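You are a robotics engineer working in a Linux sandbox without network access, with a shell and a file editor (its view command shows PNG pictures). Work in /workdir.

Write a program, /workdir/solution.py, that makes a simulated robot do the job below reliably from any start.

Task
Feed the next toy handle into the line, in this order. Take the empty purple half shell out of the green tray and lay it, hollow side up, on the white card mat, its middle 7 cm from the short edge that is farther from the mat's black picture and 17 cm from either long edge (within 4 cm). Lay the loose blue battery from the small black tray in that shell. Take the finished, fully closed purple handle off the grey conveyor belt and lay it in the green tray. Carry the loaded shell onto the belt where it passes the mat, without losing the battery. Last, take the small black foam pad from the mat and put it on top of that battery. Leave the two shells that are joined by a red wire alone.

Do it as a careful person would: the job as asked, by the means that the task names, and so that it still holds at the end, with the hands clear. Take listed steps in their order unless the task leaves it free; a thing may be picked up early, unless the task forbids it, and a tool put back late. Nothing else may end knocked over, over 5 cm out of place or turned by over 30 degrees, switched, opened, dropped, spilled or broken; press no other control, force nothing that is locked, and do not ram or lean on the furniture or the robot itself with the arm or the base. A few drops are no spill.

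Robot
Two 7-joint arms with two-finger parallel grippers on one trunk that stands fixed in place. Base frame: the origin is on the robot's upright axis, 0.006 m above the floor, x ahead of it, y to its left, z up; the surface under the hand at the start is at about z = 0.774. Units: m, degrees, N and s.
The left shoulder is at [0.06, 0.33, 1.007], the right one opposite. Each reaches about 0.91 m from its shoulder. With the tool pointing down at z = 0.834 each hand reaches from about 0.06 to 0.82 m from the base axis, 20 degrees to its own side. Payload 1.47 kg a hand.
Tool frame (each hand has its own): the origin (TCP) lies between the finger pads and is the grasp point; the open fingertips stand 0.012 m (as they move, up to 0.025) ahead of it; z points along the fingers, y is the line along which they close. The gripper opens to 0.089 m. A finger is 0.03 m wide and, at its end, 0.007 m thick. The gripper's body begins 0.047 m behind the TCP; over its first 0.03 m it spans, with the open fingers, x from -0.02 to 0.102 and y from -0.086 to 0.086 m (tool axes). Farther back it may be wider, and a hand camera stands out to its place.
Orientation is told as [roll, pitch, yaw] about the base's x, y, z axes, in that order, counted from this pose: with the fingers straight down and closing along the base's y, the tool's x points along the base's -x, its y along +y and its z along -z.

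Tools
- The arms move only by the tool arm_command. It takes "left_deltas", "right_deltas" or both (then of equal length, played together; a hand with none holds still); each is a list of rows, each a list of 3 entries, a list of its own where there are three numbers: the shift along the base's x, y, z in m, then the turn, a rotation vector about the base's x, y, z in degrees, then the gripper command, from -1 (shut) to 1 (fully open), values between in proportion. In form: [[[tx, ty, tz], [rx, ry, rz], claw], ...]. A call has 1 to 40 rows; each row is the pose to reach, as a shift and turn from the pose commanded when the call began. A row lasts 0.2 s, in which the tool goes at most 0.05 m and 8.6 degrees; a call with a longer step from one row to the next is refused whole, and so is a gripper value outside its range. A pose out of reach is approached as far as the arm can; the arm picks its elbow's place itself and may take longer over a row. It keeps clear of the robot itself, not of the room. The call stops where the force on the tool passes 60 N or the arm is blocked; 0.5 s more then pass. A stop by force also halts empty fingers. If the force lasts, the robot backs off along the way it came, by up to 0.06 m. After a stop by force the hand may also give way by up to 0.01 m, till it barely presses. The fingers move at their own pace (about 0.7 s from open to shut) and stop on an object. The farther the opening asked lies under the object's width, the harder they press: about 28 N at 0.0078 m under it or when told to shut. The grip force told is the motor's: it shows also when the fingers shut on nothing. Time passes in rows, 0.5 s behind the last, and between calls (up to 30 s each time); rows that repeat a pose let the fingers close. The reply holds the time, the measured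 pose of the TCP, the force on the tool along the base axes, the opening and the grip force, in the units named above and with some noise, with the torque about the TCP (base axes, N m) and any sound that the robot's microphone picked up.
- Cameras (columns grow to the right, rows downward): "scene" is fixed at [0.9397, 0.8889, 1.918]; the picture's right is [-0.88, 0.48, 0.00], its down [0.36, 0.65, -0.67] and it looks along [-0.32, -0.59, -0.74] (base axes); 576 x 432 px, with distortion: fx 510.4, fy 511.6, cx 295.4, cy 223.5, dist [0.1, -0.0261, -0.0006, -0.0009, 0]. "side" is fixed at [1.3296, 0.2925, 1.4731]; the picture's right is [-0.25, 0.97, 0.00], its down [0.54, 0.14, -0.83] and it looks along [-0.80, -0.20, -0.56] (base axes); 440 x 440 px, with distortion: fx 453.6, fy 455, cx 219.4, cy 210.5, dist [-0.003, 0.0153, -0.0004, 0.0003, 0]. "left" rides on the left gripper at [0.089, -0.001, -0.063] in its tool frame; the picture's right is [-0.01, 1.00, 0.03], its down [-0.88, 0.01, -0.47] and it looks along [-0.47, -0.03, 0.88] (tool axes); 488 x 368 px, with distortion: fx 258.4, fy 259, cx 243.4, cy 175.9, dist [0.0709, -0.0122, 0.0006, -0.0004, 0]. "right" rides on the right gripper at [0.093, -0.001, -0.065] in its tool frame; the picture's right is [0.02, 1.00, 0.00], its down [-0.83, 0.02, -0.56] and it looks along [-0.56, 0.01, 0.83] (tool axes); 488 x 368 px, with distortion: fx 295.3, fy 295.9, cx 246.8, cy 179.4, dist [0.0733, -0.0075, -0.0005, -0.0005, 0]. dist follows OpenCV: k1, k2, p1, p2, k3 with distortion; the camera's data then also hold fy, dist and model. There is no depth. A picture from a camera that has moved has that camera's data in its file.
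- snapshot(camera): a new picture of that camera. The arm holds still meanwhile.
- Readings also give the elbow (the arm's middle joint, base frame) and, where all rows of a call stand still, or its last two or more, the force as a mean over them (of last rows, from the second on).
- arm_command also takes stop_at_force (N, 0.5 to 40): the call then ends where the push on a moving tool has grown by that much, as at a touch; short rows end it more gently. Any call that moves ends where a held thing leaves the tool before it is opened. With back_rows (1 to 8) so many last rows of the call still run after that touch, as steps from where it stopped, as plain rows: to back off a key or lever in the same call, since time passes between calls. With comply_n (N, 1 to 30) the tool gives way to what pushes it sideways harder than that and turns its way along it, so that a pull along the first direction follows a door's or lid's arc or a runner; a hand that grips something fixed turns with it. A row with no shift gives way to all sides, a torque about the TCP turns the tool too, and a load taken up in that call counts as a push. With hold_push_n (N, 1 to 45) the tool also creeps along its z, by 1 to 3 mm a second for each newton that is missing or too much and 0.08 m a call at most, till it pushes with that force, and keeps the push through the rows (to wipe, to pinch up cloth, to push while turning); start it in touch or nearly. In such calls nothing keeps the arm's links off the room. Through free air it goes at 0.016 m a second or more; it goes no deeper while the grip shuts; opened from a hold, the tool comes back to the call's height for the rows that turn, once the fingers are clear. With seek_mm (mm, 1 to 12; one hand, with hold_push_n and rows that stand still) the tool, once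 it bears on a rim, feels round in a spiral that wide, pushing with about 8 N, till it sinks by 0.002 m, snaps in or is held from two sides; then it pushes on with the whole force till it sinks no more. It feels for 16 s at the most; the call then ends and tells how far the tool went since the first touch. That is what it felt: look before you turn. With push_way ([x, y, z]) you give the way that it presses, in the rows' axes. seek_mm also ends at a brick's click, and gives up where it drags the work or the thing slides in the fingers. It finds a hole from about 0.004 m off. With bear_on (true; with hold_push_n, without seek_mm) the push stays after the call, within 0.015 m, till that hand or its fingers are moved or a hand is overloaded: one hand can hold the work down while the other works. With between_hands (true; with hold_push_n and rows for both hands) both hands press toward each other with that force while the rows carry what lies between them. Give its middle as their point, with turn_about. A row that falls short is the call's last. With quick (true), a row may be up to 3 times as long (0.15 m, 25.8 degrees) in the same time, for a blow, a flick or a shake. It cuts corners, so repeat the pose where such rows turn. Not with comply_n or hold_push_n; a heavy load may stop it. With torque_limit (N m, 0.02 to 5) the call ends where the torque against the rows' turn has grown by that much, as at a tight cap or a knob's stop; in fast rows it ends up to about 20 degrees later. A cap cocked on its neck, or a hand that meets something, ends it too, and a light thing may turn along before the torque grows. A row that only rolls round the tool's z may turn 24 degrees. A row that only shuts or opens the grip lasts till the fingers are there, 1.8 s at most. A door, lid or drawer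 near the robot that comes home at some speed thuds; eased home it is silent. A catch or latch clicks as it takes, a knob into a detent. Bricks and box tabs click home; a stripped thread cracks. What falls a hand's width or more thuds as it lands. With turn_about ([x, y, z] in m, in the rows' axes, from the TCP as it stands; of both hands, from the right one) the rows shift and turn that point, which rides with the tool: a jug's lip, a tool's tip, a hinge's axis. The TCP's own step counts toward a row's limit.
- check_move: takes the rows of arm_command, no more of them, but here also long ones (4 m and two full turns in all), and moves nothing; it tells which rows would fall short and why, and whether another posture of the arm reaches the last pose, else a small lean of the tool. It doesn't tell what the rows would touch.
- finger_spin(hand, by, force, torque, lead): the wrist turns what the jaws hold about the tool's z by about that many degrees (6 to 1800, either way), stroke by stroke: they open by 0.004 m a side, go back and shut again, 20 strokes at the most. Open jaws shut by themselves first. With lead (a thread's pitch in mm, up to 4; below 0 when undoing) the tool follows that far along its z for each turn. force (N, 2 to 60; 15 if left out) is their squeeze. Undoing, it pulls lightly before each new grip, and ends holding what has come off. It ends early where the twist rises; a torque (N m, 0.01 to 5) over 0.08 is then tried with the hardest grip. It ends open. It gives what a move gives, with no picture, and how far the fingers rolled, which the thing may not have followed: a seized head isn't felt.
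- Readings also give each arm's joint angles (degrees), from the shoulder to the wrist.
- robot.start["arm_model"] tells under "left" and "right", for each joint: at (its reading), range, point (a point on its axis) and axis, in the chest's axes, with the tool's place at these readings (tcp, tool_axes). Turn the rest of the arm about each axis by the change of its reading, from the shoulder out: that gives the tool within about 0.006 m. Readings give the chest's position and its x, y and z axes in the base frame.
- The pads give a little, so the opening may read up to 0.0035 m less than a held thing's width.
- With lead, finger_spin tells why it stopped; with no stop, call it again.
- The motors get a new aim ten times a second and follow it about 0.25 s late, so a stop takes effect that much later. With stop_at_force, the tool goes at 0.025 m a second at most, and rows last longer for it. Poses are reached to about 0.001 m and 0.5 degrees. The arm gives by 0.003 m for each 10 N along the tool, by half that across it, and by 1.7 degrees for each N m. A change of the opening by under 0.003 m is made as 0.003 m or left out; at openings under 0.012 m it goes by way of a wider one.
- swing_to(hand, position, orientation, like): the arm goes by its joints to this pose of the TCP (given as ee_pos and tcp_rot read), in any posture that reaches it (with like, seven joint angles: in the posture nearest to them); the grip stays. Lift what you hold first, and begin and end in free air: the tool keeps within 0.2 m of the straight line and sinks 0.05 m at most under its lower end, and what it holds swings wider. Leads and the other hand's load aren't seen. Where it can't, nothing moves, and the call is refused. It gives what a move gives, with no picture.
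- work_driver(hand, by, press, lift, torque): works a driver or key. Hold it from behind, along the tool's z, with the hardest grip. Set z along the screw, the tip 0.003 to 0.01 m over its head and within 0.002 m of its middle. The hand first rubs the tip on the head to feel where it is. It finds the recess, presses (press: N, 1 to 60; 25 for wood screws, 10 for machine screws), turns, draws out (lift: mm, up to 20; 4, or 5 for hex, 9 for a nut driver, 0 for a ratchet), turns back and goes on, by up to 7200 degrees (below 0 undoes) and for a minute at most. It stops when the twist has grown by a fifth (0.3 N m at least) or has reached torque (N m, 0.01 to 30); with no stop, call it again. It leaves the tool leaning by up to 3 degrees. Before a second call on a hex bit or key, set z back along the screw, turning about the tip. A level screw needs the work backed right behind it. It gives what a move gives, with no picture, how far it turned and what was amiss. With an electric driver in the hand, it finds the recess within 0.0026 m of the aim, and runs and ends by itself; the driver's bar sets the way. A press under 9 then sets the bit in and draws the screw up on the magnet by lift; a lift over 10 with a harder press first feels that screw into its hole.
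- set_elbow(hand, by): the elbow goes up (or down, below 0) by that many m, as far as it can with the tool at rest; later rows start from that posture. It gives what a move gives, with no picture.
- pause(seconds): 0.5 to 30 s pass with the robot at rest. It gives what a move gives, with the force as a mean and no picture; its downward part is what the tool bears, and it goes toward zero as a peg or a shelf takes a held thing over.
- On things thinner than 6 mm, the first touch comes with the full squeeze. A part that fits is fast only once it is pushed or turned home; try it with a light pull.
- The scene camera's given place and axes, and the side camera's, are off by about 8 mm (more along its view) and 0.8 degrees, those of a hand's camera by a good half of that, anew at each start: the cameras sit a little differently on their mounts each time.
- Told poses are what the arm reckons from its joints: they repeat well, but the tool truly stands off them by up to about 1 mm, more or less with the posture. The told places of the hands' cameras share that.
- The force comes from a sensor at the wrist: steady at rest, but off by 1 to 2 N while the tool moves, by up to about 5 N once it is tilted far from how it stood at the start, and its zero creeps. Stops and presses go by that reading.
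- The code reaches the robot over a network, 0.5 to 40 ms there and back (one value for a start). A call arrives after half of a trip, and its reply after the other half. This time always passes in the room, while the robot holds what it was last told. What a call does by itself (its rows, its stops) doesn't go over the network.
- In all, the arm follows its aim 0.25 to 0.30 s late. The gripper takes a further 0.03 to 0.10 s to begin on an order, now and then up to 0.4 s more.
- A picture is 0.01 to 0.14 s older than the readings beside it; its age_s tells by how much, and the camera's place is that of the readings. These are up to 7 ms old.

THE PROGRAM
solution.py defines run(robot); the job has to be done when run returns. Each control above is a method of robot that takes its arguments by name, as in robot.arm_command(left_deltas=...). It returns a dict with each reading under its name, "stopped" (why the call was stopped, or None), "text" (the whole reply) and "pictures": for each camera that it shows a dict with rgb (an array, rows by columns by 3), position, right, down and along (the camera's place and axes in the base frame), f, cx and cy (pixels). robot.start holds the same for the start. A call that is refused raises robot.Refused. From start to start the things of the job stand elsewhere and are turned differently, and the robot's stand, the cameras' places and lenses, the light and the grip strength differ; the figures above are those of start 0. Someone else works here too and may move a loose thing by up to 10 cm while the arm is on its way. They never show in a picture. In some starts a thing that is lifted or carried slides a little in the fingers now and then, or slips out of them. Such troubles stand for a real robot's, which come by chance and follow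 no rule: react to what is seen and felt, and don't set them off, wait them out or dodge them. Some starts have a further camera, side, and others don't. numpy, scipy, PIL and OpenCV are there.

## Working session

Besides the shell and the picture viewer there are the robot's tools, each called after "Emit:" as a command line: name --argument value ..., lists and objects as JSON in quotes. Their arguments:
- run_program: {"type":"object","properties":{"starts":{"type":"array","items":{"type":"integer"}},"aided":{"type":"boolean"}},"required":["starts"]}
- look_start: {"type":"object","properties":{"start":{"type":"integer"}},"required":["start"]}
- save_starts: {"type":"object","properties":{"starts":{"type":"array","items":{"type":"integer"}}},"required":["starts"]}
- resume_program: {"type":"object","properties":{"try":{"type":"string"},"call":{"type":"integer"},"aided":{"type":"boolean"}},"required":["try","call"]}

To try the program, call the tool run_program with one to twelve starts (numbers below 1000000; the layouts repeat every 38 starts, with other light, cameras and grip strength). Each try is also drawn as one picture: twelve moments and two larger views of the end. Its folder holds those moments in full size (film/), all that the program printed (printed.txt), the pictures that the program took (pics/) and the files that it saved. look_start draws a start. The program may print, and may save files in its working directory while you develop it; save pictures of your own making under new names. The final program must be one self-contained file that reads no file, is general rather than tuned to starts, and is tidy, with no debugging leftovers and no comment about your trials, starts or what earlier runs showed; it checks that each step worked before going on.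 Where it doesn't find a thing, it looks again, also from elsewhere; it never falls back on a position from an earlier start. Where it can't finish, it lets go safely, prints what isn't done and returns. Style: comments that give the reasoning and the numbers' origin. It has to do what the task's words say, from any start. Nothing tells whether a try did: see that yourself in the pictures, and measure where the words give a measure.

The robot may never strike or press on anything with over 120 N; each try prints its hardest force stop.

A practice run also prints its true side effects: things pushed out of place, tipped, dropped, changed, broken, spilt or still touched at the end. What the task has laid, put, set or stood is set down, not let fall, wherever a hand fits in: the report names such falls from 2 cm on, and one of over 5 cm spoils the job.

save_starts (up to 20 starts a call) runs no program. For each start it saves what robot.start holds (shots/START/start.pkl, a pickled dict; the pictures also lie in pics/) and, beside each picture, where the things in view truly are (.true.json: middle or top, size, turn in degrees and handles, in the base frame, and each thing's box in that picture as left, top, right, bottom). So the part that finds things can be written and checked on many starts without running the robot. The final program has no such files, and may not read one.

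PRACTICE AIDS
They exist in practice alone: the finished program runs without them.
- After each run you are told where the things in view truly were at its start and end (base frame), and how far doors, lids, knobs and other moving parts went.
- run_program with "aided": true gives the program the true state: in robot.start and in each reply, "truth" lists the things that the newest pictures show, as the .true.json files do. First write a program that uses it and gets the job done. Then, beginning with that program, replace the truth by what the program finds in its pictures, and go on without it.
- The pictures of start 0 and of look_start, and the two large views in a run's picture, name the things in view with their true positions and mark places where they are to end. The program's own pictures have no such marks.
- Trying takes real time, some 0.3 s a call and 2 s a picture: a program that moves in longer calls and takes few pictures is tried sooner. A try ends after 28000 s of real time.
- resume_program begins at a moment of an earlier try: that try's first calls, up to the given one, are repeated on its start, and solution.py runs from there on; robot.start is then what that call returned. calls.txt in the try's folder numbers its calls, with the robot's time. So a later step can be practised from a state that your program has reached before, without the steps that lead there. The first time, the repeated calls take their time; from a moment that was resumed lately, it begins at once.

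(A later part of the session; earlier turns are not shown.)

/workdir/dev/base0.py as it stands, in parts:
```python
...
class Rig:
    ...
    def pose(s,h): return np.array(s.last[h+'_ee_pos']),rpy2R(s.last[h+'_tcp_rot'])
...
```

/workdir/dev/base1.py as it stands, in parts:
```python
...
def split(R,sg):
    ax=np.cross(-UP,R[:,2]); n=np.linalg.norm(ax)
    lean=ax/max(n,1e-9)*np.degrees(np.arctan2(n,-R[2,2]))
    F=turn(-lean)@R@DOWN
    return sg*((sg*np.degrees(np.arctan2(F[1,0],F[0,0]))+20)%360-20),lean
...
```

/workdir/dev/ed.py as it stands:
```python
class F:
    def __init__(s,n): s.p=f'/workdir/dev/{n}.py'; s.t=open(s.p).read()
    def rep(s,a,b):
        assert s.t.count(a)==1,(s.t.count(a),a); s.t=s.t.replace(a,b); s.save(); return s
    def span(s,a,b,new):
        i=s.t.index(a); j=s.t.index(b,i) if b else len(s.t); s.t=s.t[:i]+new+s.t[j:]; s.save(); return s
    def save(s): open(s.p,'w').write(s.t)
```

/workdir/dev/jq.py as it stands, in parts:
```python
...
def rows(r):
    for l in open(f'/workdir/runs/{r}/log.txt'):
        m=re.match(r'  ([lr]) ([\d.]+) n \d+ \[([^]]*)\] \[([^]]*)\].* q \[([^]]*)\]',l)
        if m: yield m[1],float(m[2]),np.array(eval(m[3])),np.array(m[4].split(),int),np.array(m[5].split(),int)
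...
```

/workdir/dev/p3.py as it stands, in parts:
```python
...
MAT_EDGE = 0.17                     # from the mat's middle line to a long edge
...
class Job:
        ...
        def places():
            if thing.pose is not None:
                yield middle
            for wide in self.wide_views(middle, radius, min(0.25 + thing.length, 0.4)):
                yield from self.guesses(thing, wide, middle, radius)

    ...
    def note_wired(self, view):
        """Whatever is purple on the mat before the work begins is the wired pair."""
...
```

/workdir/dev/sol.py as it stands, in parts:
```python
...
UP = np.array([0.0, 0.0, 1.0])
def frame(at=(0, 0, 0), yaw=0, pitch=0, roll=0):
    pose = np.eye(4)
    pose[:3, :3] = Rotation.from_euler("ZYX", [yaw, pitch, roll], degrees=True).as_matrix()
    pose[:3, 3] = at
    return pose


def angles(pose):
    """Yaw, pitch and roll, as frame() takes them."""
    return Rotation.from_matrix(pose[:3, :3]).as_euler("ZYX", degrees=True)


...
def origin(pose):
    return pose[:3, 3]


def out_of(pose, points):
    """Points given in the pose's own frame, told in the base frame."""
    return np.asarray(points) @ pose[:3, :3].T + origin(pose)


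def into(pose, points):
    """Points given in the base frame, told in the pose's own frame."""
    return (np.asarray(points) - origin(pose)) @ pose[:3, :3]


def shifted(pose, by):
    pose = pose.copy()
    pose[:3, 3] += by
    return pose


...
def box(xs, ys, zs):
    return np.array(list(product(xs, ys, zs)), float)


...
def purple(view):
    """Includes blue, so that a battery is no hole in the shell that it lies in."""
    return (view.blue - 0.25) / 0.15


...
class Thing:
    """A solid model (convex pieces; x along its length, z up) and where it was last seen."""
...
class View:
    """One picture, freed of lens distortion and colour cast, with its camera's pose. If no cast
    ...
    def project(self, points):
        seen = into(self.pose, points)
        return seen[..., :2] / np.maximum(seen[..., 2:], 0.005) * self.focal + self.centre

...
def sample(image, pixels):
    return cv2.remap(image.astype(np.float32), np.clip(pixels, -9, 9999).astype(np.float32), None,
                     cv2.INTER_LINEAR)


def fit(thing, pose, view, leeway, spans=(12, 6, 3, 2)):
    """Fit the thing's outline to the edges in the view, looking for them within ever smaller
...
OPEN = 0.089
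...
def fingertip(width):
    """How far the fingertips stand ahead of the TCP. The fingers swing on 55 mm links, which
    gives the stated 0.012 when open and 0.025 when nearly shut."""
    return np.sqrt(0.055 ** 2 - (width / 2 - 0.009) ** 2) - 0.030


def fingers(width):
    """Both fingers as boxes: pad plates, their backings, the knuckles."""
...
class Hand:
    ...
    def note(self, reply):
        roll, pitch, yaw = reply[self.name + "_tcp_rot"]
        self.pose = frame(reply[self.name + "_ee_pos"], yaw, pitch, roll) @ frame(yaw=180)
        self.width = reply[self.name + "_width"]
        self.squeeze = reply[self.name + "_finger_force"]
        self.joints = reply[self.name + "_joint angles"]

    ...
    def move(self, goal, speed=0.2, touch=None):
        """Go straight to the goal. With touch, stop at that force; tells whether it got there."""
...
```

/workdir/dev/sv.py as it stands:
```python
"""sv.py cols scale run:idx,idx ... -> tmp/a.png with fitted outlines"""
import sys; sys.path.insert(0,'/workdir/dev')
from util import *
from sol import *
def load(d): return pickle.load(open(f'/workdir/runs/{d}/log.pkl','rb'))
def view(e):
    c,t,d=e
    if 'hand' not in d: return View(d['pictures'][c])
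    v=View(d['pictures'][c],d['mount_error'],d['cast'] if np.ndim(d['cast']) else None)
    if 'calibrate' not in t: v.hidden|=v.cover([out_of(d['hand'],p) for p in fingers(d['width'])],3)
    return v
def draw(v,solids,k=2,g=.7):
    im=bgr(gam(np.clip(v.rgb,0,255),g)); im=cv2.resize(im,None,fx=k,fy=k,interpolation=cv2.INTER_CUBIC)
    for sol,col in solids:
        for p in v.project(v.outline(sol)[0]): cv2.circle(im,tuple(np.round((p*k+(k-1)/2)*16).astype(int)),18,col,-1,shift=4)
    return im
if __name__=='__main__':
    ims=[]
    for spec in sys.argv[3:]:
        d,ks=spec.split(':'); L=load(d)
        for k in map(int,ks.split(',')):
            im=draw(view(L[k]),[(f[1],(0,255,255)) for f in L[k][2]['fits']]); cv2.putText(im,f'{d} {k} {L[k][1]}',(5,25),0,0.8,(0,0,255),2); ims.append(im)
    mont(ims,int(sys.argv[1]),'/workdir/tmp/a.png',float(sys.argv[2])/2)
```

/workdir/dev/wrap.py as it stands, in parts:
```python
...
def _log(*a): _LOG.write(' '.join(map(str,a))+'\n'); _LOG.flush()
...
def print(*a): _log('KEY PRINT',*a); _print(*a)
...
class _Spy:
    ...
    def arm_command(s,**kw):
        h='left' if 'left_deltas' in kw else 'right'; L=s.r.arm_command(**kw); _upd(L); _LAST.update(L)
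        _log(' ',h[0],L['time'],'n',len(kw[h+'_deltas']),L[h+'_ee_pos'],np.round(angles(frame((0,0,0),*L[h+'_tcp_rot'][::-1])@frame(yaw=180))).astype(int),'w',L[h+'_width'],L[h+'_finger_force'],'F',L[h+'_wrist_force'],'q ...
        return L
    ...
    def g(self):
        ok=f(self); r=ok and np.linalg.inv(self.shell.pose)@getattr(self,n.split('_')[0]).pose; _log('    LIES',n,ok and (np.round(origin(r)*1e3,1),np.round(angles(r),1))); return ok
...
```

View /workdir/tmp/a.png

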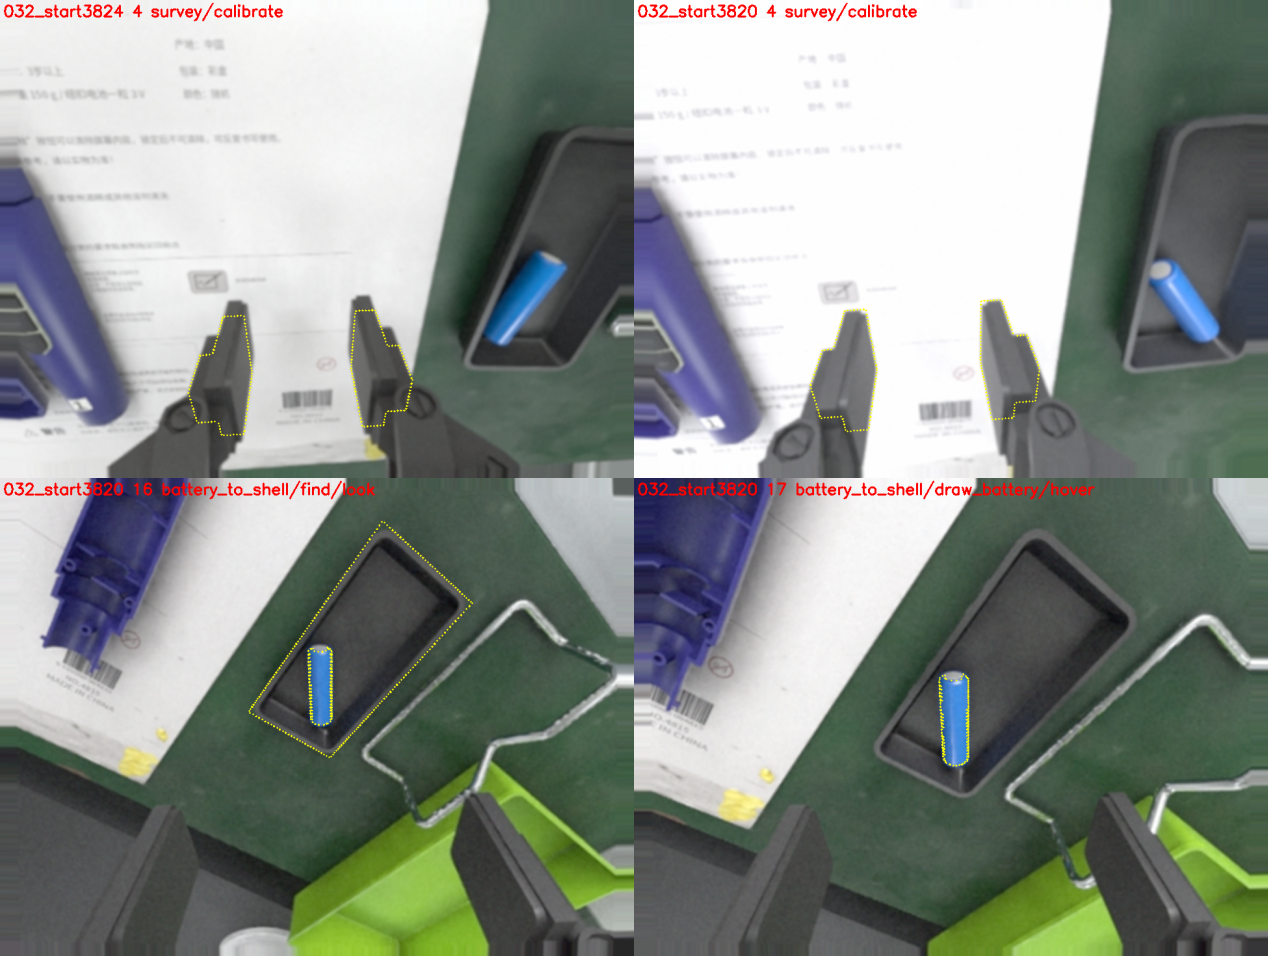

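```bash
cd /workdir && cat > tmp/w1.py <<'EOF'
import sys,glob; sys.path.insert(0,'/workdir/dev')
from sv import *
for d in sorted(glob.glob('/workdir/runs/032*/state_shell_to_mat.pkl')):
    S=pickle.load(open(d,'rb')); W=into(S['poses']['mat'],S['vars']['wired']); print(d.split('/')[3],len(W),W.min(0).round(3),W.max(0).round(3),(W[:,0]>0.02).sum())
EOF
python3 tmp/w1.py; python3 dev/sv.py 2 1.3 032_start3820:5 032_start3821:5
```

```text
032_start3812 986 [-0.088 -0.09   0.015] [-0.012  0.082  0.025] 0
032_start3815 984 [-0.088 -0.09   0.015] [-0.012  0.082  0.025] 0
032_start3820 1118 [-0.084 -0.09   0.015] [0.18  0.082 0.025] 60
032_start3821 1110 [-0.088 -0.094  0.015] [-0.008  0.082  0.025] 0
032_start3822 938 [-0.088 -0.09   0.015] [-0.012  0.082  0.025] 0
032_start3823 1062 [-0.088 -0.09   0.015] [-0.008  0.082  0.025] 0
032_start3825 976 [-0.088 -0.094  0.015] [-0.012  0.082  0.025] 0
032_start3826 1020 [-0.088 -0.09   0.015] [-0.012  0.082  0.025] 0
032_start3827 1046 [-0.088 -0.09   0.015] [-0.008  0.082  0.025] 0
```

View /workdir/tmp/a.png

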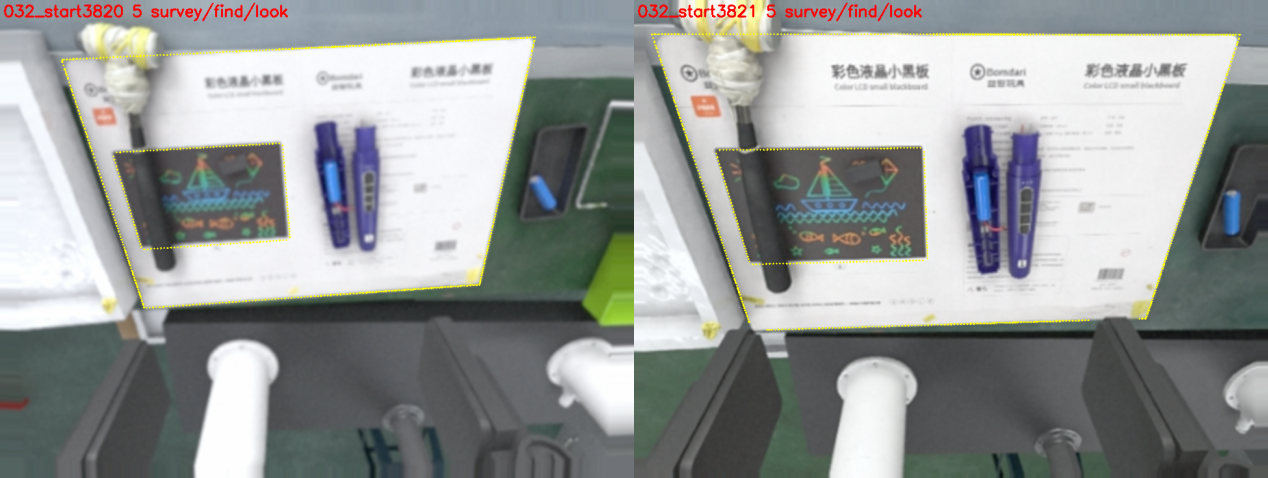

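```bash
cd /workdir/dev && python3 - <<'EOF'
from ed import F
F('p3').span('''    def note_wired(self, view):''','''    def shell_to_mat''','''    def note_wired(self, view):
        """Whatever is purple beside the mat's picture before the work begins is the wired pair."""
        xs, ys = np.arange(-0.25, 0.02, 0.004), np.arange(-MAT_EDGE, MAT_EDGE, 0.004)
        grid = out_of(self.mat.pose, box(xs, ys, (0.015,))).reshape(len(xs), len(ys), 3)
        mask = (sample(purple(view), view.project(grid)) > 0).astype(np.uint8)
        points = grid[cv2.morphologyEx(mask, cv2.MORPH_OPEN, np.ones((3, 3), np.uint8)) > 0]
        self.wired = np.vstack([points, points + 0.01 * UP])    # it is 23 mm high

''')
F('p2').rep('''        seen, share = fit(tips, view.pose, view, np.repeat([0.004, 0.45], 3), (28, 16, 8, 4, 2, 2))
''','''        # The long sides may hold the outline short of the tips, so it is started in several places.
        starts = [view.pose @ frame(at) for at in box((0,), (0, -0.007, 0.007), (0, -0.008, 0.008))]
        seen, share = max((fit(tips, start, view, np.repeat([0.004, 0.45], 3), (28, 16, 8, 4, 2, 2))
                           for start in starts), key=lambda one: one[1])
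''')
EOF
./mk wrap; cd ..; cat > tmp/w2.py <<'EOF'
"""calibration offline"""
import sys,glob,time; sys.path.insert(0,'/workdir/dev')
from sv import *
np.set_printoptions(precision=1,suppress=True)
class R:
    def snapshot(s,camera): return s.d
E=[]
for d in sorted(glob.glob('/workdir/runs/0[23][249]_*')):
    if not glob.glob(d+'/log.pkl'): continue
    for c,tag,x in load(d.split('/')[-1])[:8]:
        if 'calibrate' in tag:
            view=View(x['pictures'][c]); w=x['width']
            ends=[np.minimum(p,(1,1,0.025-fingertip(w))) for p in fingers(w)[:4]]
            tips=Thing("f",[into(view.pose,out_of(x['hand'],e)) for e in ends],dark)
            t=time.time()
            F=[fit(tips,view.pose@frame(at),view,np.repeat([0.004,0.45],3),(28,16,8,4,2,2)) for at in box((0,),(0,-.007,.007),(0,-.008,.008))]
            b=max(F,key=lambda f:f[1]); e=np.linalg.inv(b[0])@view.pose; e0=np.linalg.inv(F[0][0])@view.pose
            E.append(np.r_[origin(e)*1e3,angles(e)])
            if F[0][1]<b[1]-.03: print(d[-4:],c[0],' '.join('%.2f'%f[1] for f in F),origin(e)*1e3,angles(e),origin(e0)*1e3,angles(e0),'%.1fs'%(time.time()-t))
print(len(E),np.mean(E,0),np.std(E,0),np.abs(E).max(0))
EOF
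python3 tmp/w2.py
```

```text
1264 dev/sol.py
3824 l 0.43 0.35 0.71 0.71 0.41 0.71 0.42 0.33 0.71 [ -0.8   3.  -14.2] [ 0.2 -0.1 -0.1] [-1.2 -1.  -6.6] [ 0.2 -0.1  0. ] 0.1s
3824 l 0.45 0.33 0.72 0.71 0.43 0.72 0.42 0.33 0.70 [ -0.8   3.  -14.8] [ 0.2 -0.1 -0.1] [-1.2 -0.9 -7.5] [ 0.1 -0.1  0. ] 0.1s
60 [-0.3  0.6  0.3 -0.   0.   0.1] [2.8 2.9 5.9 0.2 0.2 0.1] [ 9.   6.7 14.8  0.5  0.7  0.4]
```

```bash
cd /workdir/dev && python3 - <<'EOF'
from ed import F
F('p2').span('''        # The long sides may hold''','''        self.mount_error, self.cast = np''','''        # The long sides may hold the outline short of the tips, so it is started in several places.
        starts = [view.pose @ frame(at) for at in box((0,), (0, -0.007, 0.007), (0, -0.01, 0.01))]
        leeway = (0.004, 0.004, 0.007, 0.45, 0.45, 0.45)
        seen, share = max((fit(tips, start, view, leeway, (28, 16, 8, 4, 2, 2)) for start in starts),
                          key=lambda one: one[1])
''').rep('''        self.joints = reply[self.name + "_joint angles"]
''','''        self.joints = reply[self.name + "_joint angles"]
        self.stopped = reply.get("stopped") or ""
''').rep('''        reply = self.robot.arm_command(**{self.name + "_deltas": rows + rows[-1:]}, **options)
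        self.note(reply)
        arrived = (not reply["stopped"]
                   and np.linalg.norm(origin(self.pose) - origin(poses[-1])) < 0.005)
''','''        self.note(self.robot.arm_command(**{self.name + "_deltas": rows + rows[-1:]}, **options))
        arrived = not self.stopped and np.linalg.norm(origin(self.pose) - origin(poses[-1])) < 0.005
''').rep('''        if not arrived and not touch:
''','''        if "left the tool" in self.stopped:     # told also when the tips only rested on a thing
            return self.move(goal, speed, touch)
        if not arrived and not touch:
''')
EOF
./mk wrap; cd ..; cat > tmp/c3.py <<'EOF'
"""replay logged runs' perception with degraded pictures: blur, noise, gain, cast, saturation"""
import sys,glob,collections; sys.path.insert(0,'/workdir/dev')
from sv import *
R=[]
for d in sorted(glob.glob('/workdir/runs/0[123][0-9]_*')):
    if not glob.glob(d+'/log.pkl'): continue
    for c,tag,x in load(d.split('/')[-1])[:8]:
        if 'calibrate' in tag:
            a=np.asarray(x['pictures'][c]['rgb'],np.float32); g=a.mean(2); m=g>.85*np.percentile(g,93); w=np.median(a[m],0)
            gx=np.abs(np.diff(g[235:320],axis=1)).max(1); dk=np.percentile(g,10)
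            n=np.median(np.abs(g-cv2.GaussianBlur(g,(0,0),1.5))[g<80])*1.5
            R.append((d[-4:]+c[0],w.mean(),np.log(w[0]/w[1]),np.log(w[2]/w[1]),np.median(gx)/(w.mean()-dk),dk,n,x['pictures'][c]['f'],a.shape[1]))
R=list({r[0]:r for r in R}.values()); print(len(R))
for i,n in enumerate(['white','r/g','b/g','sharp','dark','noise','f','W'],1):
    S=sorted(R,key=lambda r:r[i]); print(n,*['%.2f@%s'%(r[i],r[0]) for r in S[:3]+[S[len(S)//2]]+S[-3:]])
EOF
python3 tmp/c3.py
```

```text
1266 dev/sol.py
101
white 157.33@2007l 169.67@2008r 171.33@3813r 211.67@3814r 254.67@art2l 255.00@3820l 255.00@3821l
r/g -0.11@2006l -0.10@rt26r -0.10@rt15l 0.02@3827r 0.10@rt19r 0.15@3815l 0.15@3803l
b/g -0.13@rt19l -0.12@3821r -0.11@3827l 0.00@art2r 0.10@3806l 0.11@1005l 0.11@3807r
sharp 0.29@3826l 0.30@rt30l 0.30@1004l 0.48@3801l 0.84@3821r 0.84@2011r 0.85@2009l
dark 20.00@2008r 25.33@3805r 25.67@3815l 35.67@2010r 48.33@3820l 51.33@2011r 52.00@3821l
noise 0.81@1001l 0.82@1002l 0.82@rt37l 1.43@2010r 2.69@3820r 2.72@rt15r 2.76@3827l
f 241.50@rt35l 244.80@1005r 246.90@2008l 283.50@3823l 324.30@3801r 326.00@3803r 329.30@rt32l
W 488.00@art2l 488.00@art2r 488.00@rt26l 488.00@3801l 488.00@3826r 488.00@3827l 488.00@3827r
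```

Emit:
run_program --starts '[3820,3824]' --aided true

```text
start 3820: the program ran to its end; ended at 284 s after 185 calls; force stops 0; side effects: none; picture: runs/033_start3820/film.png
truly, at the start (base frame, m): spare back shell middle [0.341, -0.372, 0.78], turned 93.0 degrees; card mat top [0.415, 0.227, 0.772], turned -85.0 degrees; spare battery middle [0.427, -0.089, 0.779], turned 135.0 degrees; finished handle number eleven middle [0.783, 0.097, 0.786], turned -52.0 degrees; shell tray top [0.353, -0.313, 0.772], turned 93.0 degrees; conveyor belt top [0.743, 0.2, 0.769], turned -87.0 degrees; foam pad middle [0.453, 0.322, 0.778]; start button middle [0.484, -0.471, 0.838], slid to -0.0 (shut 0.0, open 0.004); shell tray middle [0.353, -0.313, 0.793], turned 93.0 degrees; wire tool rest middle [0.478, -0.167, 0.797], turned -85.0 degrees; stop button middle [0.486, -0.511, 0.838], slid to -0.0 (shut 0.0, open 0.004); toy handle number one minus button middle [0.405, 0.15, 0.793], slid to -0.0 (shut 0.0, open 0.001); toy handle number one plus button middle [0.418, 0.152, 0.794], slid to -0.0 (shut 0.0, open 0.001); toy handle number one mode button middle [0.431, 0.154, 0.794], slid to -0.0 (shut 0.0, open 0.001); toy handle number one power button middle [0.446, 0.156, 0.795], slid to -0.0 (shut 0.0, open 0.001); front shell middle [0.424, 0.153, 0.783], turned -82.0 degrees
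truly, at the end (base frame, m): spare back shell middle [0.732, 0.307, 0.777], turned -175.0 degrees; card mat top [0.415, 0.227, 0.772], turned -85.0 degrees; spare battery middle [0.733, 0.295, 0.779], turned -175.0 degrees; finished handle number eleven middle [0.357, -0.315, 0.789], turned -115.0 degrees; shell tray top [0.353, -0.313, 0.772], turned 93.0 degrees; conveyor belt top [0.743, 0.2, 0.769], turned -87.0 degrees; foam pad middle [0.735, 0.293, 0.791]; round parts dish middle [0.389, 0.741, 0.829], turned -87.0 degrees; crumpled wad of tape middle [0.27, 0.491, 0.823], turned -15.0 degrees; foam tray middle [0.4, 0.619, 0.796], turned -84.0 degrees; direction switch middle [0.492, -0.616, 0.843], turned to -30.0 degrees (shut -30.0, open 30.0); main switch middle [0.495, -0.666, 0.843], turned to 45.0 degrees (shut -45.0, open 45.0); speed dial middle [0.489, -0.566, 0.843], turned to 0.0 degrees (shut -90.0, open 90.0); stop button middle [0.486, -0.511, 0.838], slid to -0.0 (shut 0.0, open 0.004); emergency stop knob middle [0.546, -0.658, 0.854], slid to 0.0 (shut 0.0, open 0.008); flat strip of tape middle [0.273, 0.463, 0.772], turned -102.0 degrees
truly, parts that move: start button slides from 0 (shut) to 4 (open) mm: -0 at the start, -0 to -0 on the way, -0 at the end; stop button slides from 0 (shut) to 4 (open) mm: -0 at the start, -0 to -0 on the way, -0 at the end; toy handle number one minus button slides from 0 (shut) to 1 (open) mm: -0 at the start, -0 to -0 on the way, -0 at the end; toy handle number one plus button slides from 0 (shut) to 1 (open) mm: -0 at the start, -0 to -0 on the way, -0 at the end; toy handle number one mode button slides from 0 (shut) to 1 (open) mm: -0 at the start, -0 to -0 on the way, -0 at the end; toy handle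 number one power button slides from 0 (shut) to 1 (open) mm: -0 at the start, -0 to -0 on the way, -0 at the end; reset button slides from 0 (shut) to 4 (open) mm: -0 at the start, -0 to -0 on the way, -0 at the end; speed dial turns from -90 (shut) to 90 (open) degrees: 0 at the start, 0 to 0 on the way, 0 at the end
All steps are done.

start 3824: the program ran to its end; ended at 331 s after 206 calls; force stops 0; side effects: none; picture: runs/033_start3824/film.png
truly, at the start (base frame, m): spare back shell middle [0.302, -0.276, 0.796], turned -91.0 degrees; card mat top [0.367, 0.225, 0.788], turned -89.0 degrees; spare battery middle [0.356, -0.081, 0.796], turned 73.0 degrees; finished handle number eleven middle [0.713, 0.079, 0.803], turned -50.0 degrees; shell tray top [0.286, -0.334, 0.789], turned -91.0 degrees; conveyor belt top [0.691, 0.172, 0.786], turned -91.0 degrees; foam pad middle [0.413, 0.317, 0.794]; toy handle number one power button middle [0.392, 0.152, 0.811], slid to -0.0 (shut 0.0, open 0.001); toy handle number one mode button middle [0.377, 0.151, 0.811], slid to -0.0 (shut 0.0, open 0.001); toy handle number one plus button middle [0.364, 0.15, 0.81], slid to -0.0 (shut 0.0, open 0.001); toy handle number one minus button middle [0.351, 0.149, 0.81], slid to -0.0 (shut 0.0, open 0.001); front shell middle [0.37, 0.15, 0.8], turned -86.0 degrees; battery lead middle [0.347, 0.172, 0.798]; start button middle [0.379, -0.476, 0.854], slid to -0.0 (shut 0.0, open 0.004); battery middle [0.386, 0.196, 0.8], turned -82.0 degrees; toy handle number one middle [0.374, 0.194, 0.796], turned -82.0 degrees
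truly, at the end (base frame, m): spare back shell middle [0.688, 0.18, 0.793], turned 1.0 degrees; card mat top [0.367, 0.225, 0.788], turned -89.0 degrees; spare battery middle [0.688, 0.19, 0.795], turned 0.0 degrees; finished handle number eleven middle [0.305, -0.335, 0.806], turned -92.0 degrees; shell tray top [0.286, -0.334, 0.789], turned -91.0 degrees; conveyor belt top [0.691, 0.172, 0.786], turned -91.0 degrees; foam pad middle [0.685, 0.194, 0.808]; main switch middle [0.375, -0.671, 0.86], turned to 45.0 degrees (shut -45.0, open 45.0); direction switch middle [0.376, -0.621, 0.86], turned to -30.0 degrees (shut -30.0, open 30.0); speed dial middle [0.377, -0.571, 0.86], turned to 0.0 degrees (shut -90.0, open 90.0); emergency stop knob middle [0.426, -0.667, 0.87], slid to 0.0 (shut 0.0, open 0.008); round parts dish middle [0.383, 0.739, 0.845], turned -91.0 degrees; stop button middle [0.378, -0.516, 0.854], slid to -0.0 (shut 0.0, open 0.004); crumpled wad of tape middle [0.244, 0.5, 0.84], turned -19.0 degrees; reset button middle [0.428, -0.552, 0.854], slid to -0.0 (shut 0.0, open 0.004); foam tray middle [0.384, 0.617, 0.812], turned -88.0 degrees
truly, parts that move: toy handle number one power button slides from 0 (shut) to 1 (open) mm: -0 at the start, -0 to -0 on the way, -0 at the end; toy handle number one mode button slides from 0 (shut) to 1 (open) mm: -0 at the start, -0 to -0 on the way, -0 at the end; toy handle number one plus button slides from 0 (shut) to 1 (open) mm: -0 at the start, -0 to -0 on the way, -0 at the end; toy handle number one minus button slides from 0 (shut) to 1 (open) mm: -0 at the start, -0 to -0 on the way, -0 at the end; start button slides from 0 (shut) to 4 (open) mm: -0 at the start, -0 to -0 on the way, -0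 at the end; reset button slides from 0 (shut) to 4 (open) mm: -0 at the start, -0 to -0 on the way, -0 at the end; stop button slides from 0 (shut) to 4 (open) mm: -0 at the start, -0 to -0 on the way, -0 at the end; speed dial turns from -90 (shut) to 90 (open) degrees: 0 at the start, 0 to 0 on the way, 0 at the end
All steps are done.
```

```bash
cd /workdir && dev/key 033; grep -e snap -e err -e LIES runs/033_start3824/log.txt | sed -E 's/ +/ /g; s/\b0\././g; s/(q [.0-9]+) .*err/\1 err/' | cut -c1-110 | grep -v 'q \.[0-5]' | awk '/^snap/{printf "\n%s %s %s:", $2,substr($3,1,1),$4; next}{printf "%s", $0}' | cut -c1-220
```

```text
== 033_start3820: survey:T@66 shell_to_:T@112 battery_t:T@153 handle_to:T@195 shell_to_:T@243 pad_to_ba:T@278 stand_bac:T@283 
288:KEY END shell [-108   -5   17] 2 bat [12  0 -7] 30 pad [15  2  5] None handle [ -1   1 -26]
== 033_start3824: survey:T@67 shell_to_:T@122 battery_t:T@200 handle_to:T@238 shell_to_:T@287 pad_to_ba:T@324 stand_bac:T@330 
314:KEY END shell [-8 -3 16] 2 bat [10  0 -7] 0 pad [14  3  6] None handle [ 16  -1 -25]

0 l __init__/__init__:
1 r __init__/__init__:
2 s survey/find/wide_views/fixed_views:
3 l survey/find/look: fit mat q .89 err [ -2.8 3.7 -13.9] .0
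4 l survey/calibrate:
5 l survey/find/look: fit mat q .90 err [-1. -.7 1. ] -.2
6 r survey/calibrate:
7 s survey/find/wide_views/fixed_views:
8 r survey/find/look: fit green tray q .95 err [ . -. .9] -.3
9 r survey/find/look: fit green tray q .97 err [ .4 -.3 .8] -.4
10 r shell_to_mat/find/wide_views/look:
11 r shell_to_mat/find/look: fit shell q .96 err [.1 .6 .3] -.3 fit green tray q .97 err [ .6 -.1 .8] -.3
12 l shell_to_mat/bring_shell/draw_shell/hover: fit shell q .85 err [.3 .1 .3] -.3
13 l shell_to_mat/find/look: fit shell q .95 err [.8 .3 .3] .5 fit green tray q .95 err [ .7 -.2 .9] -.2
14 l shell_to_mat/bring_shell/take/hover: fit shell q .79 err [.3 .4 .3] -.1
15 l shell_to_mat/find/look: fit shell q .99 err [-.2 -.4 .3] .6
16 l battery_to_shell/find/wide_views/look:
17 l battery_to_shell/find/look: fit battery q 1.00 err [ .4 -.3 -.1] .5 fit black tray q .94 err [ 1. -1.8 -.4] .1
18 l battery_to_shell/draw_battery/hover: fit battery q .97 err [ .2 -.5 -.1] .6
19 l battery_to_shell/find/look: fit battery q .99 err [-.1 -.4 -.1] .0 fit black tray q .94 err [ 1.2 -1.8 -.4] .2
20 l battery_to_shell/bring/take/hover: fit battery q .94 err [-.3 -.7 . ] .2
21 l battery_to_shell/bring/lay_in_shell/home_in: fit battery q .65 err [-.3 -.2 -.5] -.2 fit shell q .97 err [-.6 -.1 .3] .6
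22 l battery_to_shell/battery_in_shell/find/look: fit shell q .97 err [.1 .4 .3] .6 fit battery q .98 err [-. .6 .4] 1.5 LIES battery_in_shell (array([ 9.1, -. , -3.5]), array([-.1, 12. , -. ]))
23 r battery_to_shell/battery_in_shell/find/look: fit shell q .96 err [ . -.2 .3] .5 fit battery q .99 err [.3 .1 1.3] -.5 LIES battery_in_shell (array([11.4, . , -6.8]), array([-. , 1.5, . ]))
24 s handle_to_tray/find/wide_views/fixed_views:
25 r handle_to_tray/find/look: fit handle q .99 err [-.8 -.4 2.6] .6
26 l handle_to_tray/bring/take/hover: fit handle q .97 err [-.6 -.5 2.3] .6
27 l handle_to_tray/bring/lay_in_tray/home_in: fit green tray q .95 err [ .4 -.4 .9] -.2
28 l handle_to_tray/find/look: fit handle q .99 err [ .3 .3 -.3] .8 fit green tray q .96 err [ .5 -.3 .9] -.2
29 l shell_to_belt/battery_to_shell/battery_in_shell/find/look: fit shell q .97 err [. .2 .4] .6 fit battery q 1.00 err [.4 .5 .4] -.4 LIES battery_in_shell (array([11.4, -. , -7.8]), array([ . , 1.1, -. ]))
30 l shell_to_belt/bring_shell/take/hover: fit shell q .98 err [-.4 -.4 .3] .6
31 l shell_to_belt/battery_to_shell/battery_in_shell/find/look: fit shell q .97 err [.4 .4 1.2] -.1 fit battery q 1.00 err [-.2 .5 -.5] .8 LIES battery_in_shell (array([ 9.4, -. , -9.5]), array([-. , 2.5, -. ]))
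32 l pad_to_battery/find/wide_views/look:
33 l pad_to_battery/find/look:
34 l pad_to_battery/find/spot_pad/look:
35 l pad_to_battery/bring/take/hover:
36 l pad_to_battery/bring/lay_in_shell/home_in: fit shell q .88 err [-.2 .4 1.1] -.4
37 l pad_to_battery/pad_on_shell/find/look: fit shell q .98 err [.5 .7 1.2] -.1 fit pad q .97 err [ .1 -.7 1.1] .3 LIES pad_on_shell (array([14.2, 1.4, 5.1]), array([-.6, . , 2.6]))
38 s :
```

```bash
cd /workdir && n=$(grep -n '^snap 20' runs/033_start3824/log.txt | cut -d: -f1); dev/lg 033_start3824 $n,$((n+18)) 150; grep -h 'LIES battery' runs/0{24,29,32,33}_*/log.txt | sed -E 's/array//g; s/ +//g' | awk 'NR%1==0' | sed 's/LIESbattery_in_shell//' | python3 -c "
import sys,numpy as np
V=np.array([sum(eval(l),[]) for l in sys.stdin if '[' in l]); print(len(V),np.percentile(V[:,[0,2,4]],[0,5,25,50,75,95,100],axis=0).T)"; for d in runs/0{24,29,32,33}_*; do grep -m1 'LIES battery' $d/log.txt | sed -E 's/array//g; s/ +//g; s/LIESbattery_in_shell\(\(\[//; s/,.*//' | tr '\n' ' '; done
```

```text
snap 20 left battery_to_shell/bring/take/hover
 fit battery q .94 [ .3534 -.0894 .796 ] [176.2 . -. ] err [-.3 -.7 . ] .2
 l 150.2 n 2 [.3521 -.0892 .8616] [176 0 0] w .0211 .1 F [-.1 -.1 .0] 
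 l 151.1 n 2 [.3527 -.0886 .857] [176 0 0] w .0211 .0 F [.1 -.2 .2] 
 l 153.7 n 10 [.3526 -.0886 .8162] [176 0 0] w .0211 .0 F [-.3 -.2 .1] T 
 l 154.9 n 2 [.3526 -.0886 .8162] [176 0 0] w .0139 27.4 F [-.2 -.4 .0] 
 l 156.3 n 4 [.3527 -.0886 .8589] [176 0 0] w .0139 28.0 F [-.1 .1 -.1] 
 l 161.1 n 21 [.377 .0138 .8702] [-30 0 0] w .0139 27.3 F [-.3 .1 -.4] 
 l 162.6 n 5 [.3816 .0348 .872] [2 0 0] w .0139 27.8 F [.1 -.3 -.1] 
snap 21 left battery_to_shell/bring/lay_in_shell/home_in
 in hand battery [ -.6 .3 -20. ] 0
 fit battery q .65 [.3807 .0348 .8515] [ 1.8 1.5 -.3] err [-.3 -.2 -.5] -.2
 fit shell q .97 [.37 .0339 .8056] [ 1.6 -2.6 -.1] err [-.6 -.1 .3] .6
 l 163.9 n 3 [.3811 .035 .842] [2 0 0] w .0139 27.5 F [.0 .1 -.1] 
 l 165.8 n 7 [.3814 .0349 .8317] [2 0 0] w .0139 28.0 F [.0 -.2 -.4] T 
 l 166.8 n 2 [.3813 .0349 .8317] [2 0 0] w .0167 .1 F [.1 .0 -.2] 
 l 168.4 n 5 [.3809 .0349 .8625] [2 0 0] w .0167 .1 F [-.2 .2 -.2] 
 l 169.6 n 3 [.3809 .0349 .8993] [2 0 0] w .0167 .1 F [.1 -.3 -.1] 
 l 172.9 n 13 [.3866 .0168 .9858] [-88 0 0] w .0167 .1 F [-.3 -.3 .1] 
82 [[  8.9     9.105  10.025  11.3    12.075  13.395  13.8  ]
 [-14.9   -12.4    -9.1    -7.75   -6.825  -5.205  -0.3  ]
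 [ -1.8     0.11    1.225   2.      2.5     4.08   12.   ]]
11.5 12.2 12.3 9.9 9.2 10.9 9.6 9.8 11.7 11. LIESbattery_in_shellFalse 10.1 13.8 LIESbattery_in_shellFalse 9.5 12.3 9.1 12. 11.5 10.1 11.2 13.4 10.9 12. 12.9 11.7 10.7 11.6 9.1 
```

```bash
cd /workdir && cat > dev/inj.py <<'EOF'
# fault injection
_RNG=np.random.default_rng(); _DONE=set(); _CNT={}
_SLIP=1.0; _MOVE=0.0
def _step(): return next((f.name for f in traceback.extract_stack() if f.name in('shell_to_mat','battery_to_shell','handle_to_tray','shell_to_belt','pad_to_battery')),None)
_ac=_Spy.arm_command
def _arm(s,**kw):
    J=_J[0]; h=J and J.hands[0]; key=('slip',_step())
    if h and h.load and key not in _DONE and 'stop_at_force' not in kw:
        _CNT.setdefault(key,int(_RNG.integers(0,2)) if _RNG.random()<_SLIP else 999); _CNT[key]-=1
        if _CNT[key]<0:
            _DONE.add(key); n=h.name+'_deltas'; rows=kw[n]; k=int(_RNG.integers(1,len(rows))); c=rows[0][2]
            L=_ac(s,**{n:rows[:k]}); _log('KEY INJECT slip',h.load.name,L[h.name+'_ee_pos'])
            _ac(s,**{n:[[[0,0,0],[0,0,0],2*(h.width+.008)/OPEN-1]]*2}); L=_ac(s,**{n:[[[0,0,0],[0,0,0],c]]*2})
            return {**L,'stopped':'the held thing left the tool'}
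    return _ac(s,**kw)
_Spy.arm_command=_arm
_find=Job.find
def find(self,thing,*a,**k):
    v=_find(self,thing,*a,**k); key=('move',_step(),thing.name)
    if _step() and key not in _DONE and not k.get('turn'):
        _DONE.add(key)
        if _RNG.random()<_MOVE:
            r,t=_RNG.uniform(.01,.1),_RNG.uniform(0,6.3); thing.pose=shifted(thing.pose,(r*np.cos(t),r*np.sin(t),0))@frame(yaw=_RNG.uniform(-20,20)); _log('KEY INJECT move',thing.name,round(r,3),origin(thing.pose))
    return v
Job.find=find
EOF
dev/mk wrap inj
```

```text
1266 dev/sol.py
```

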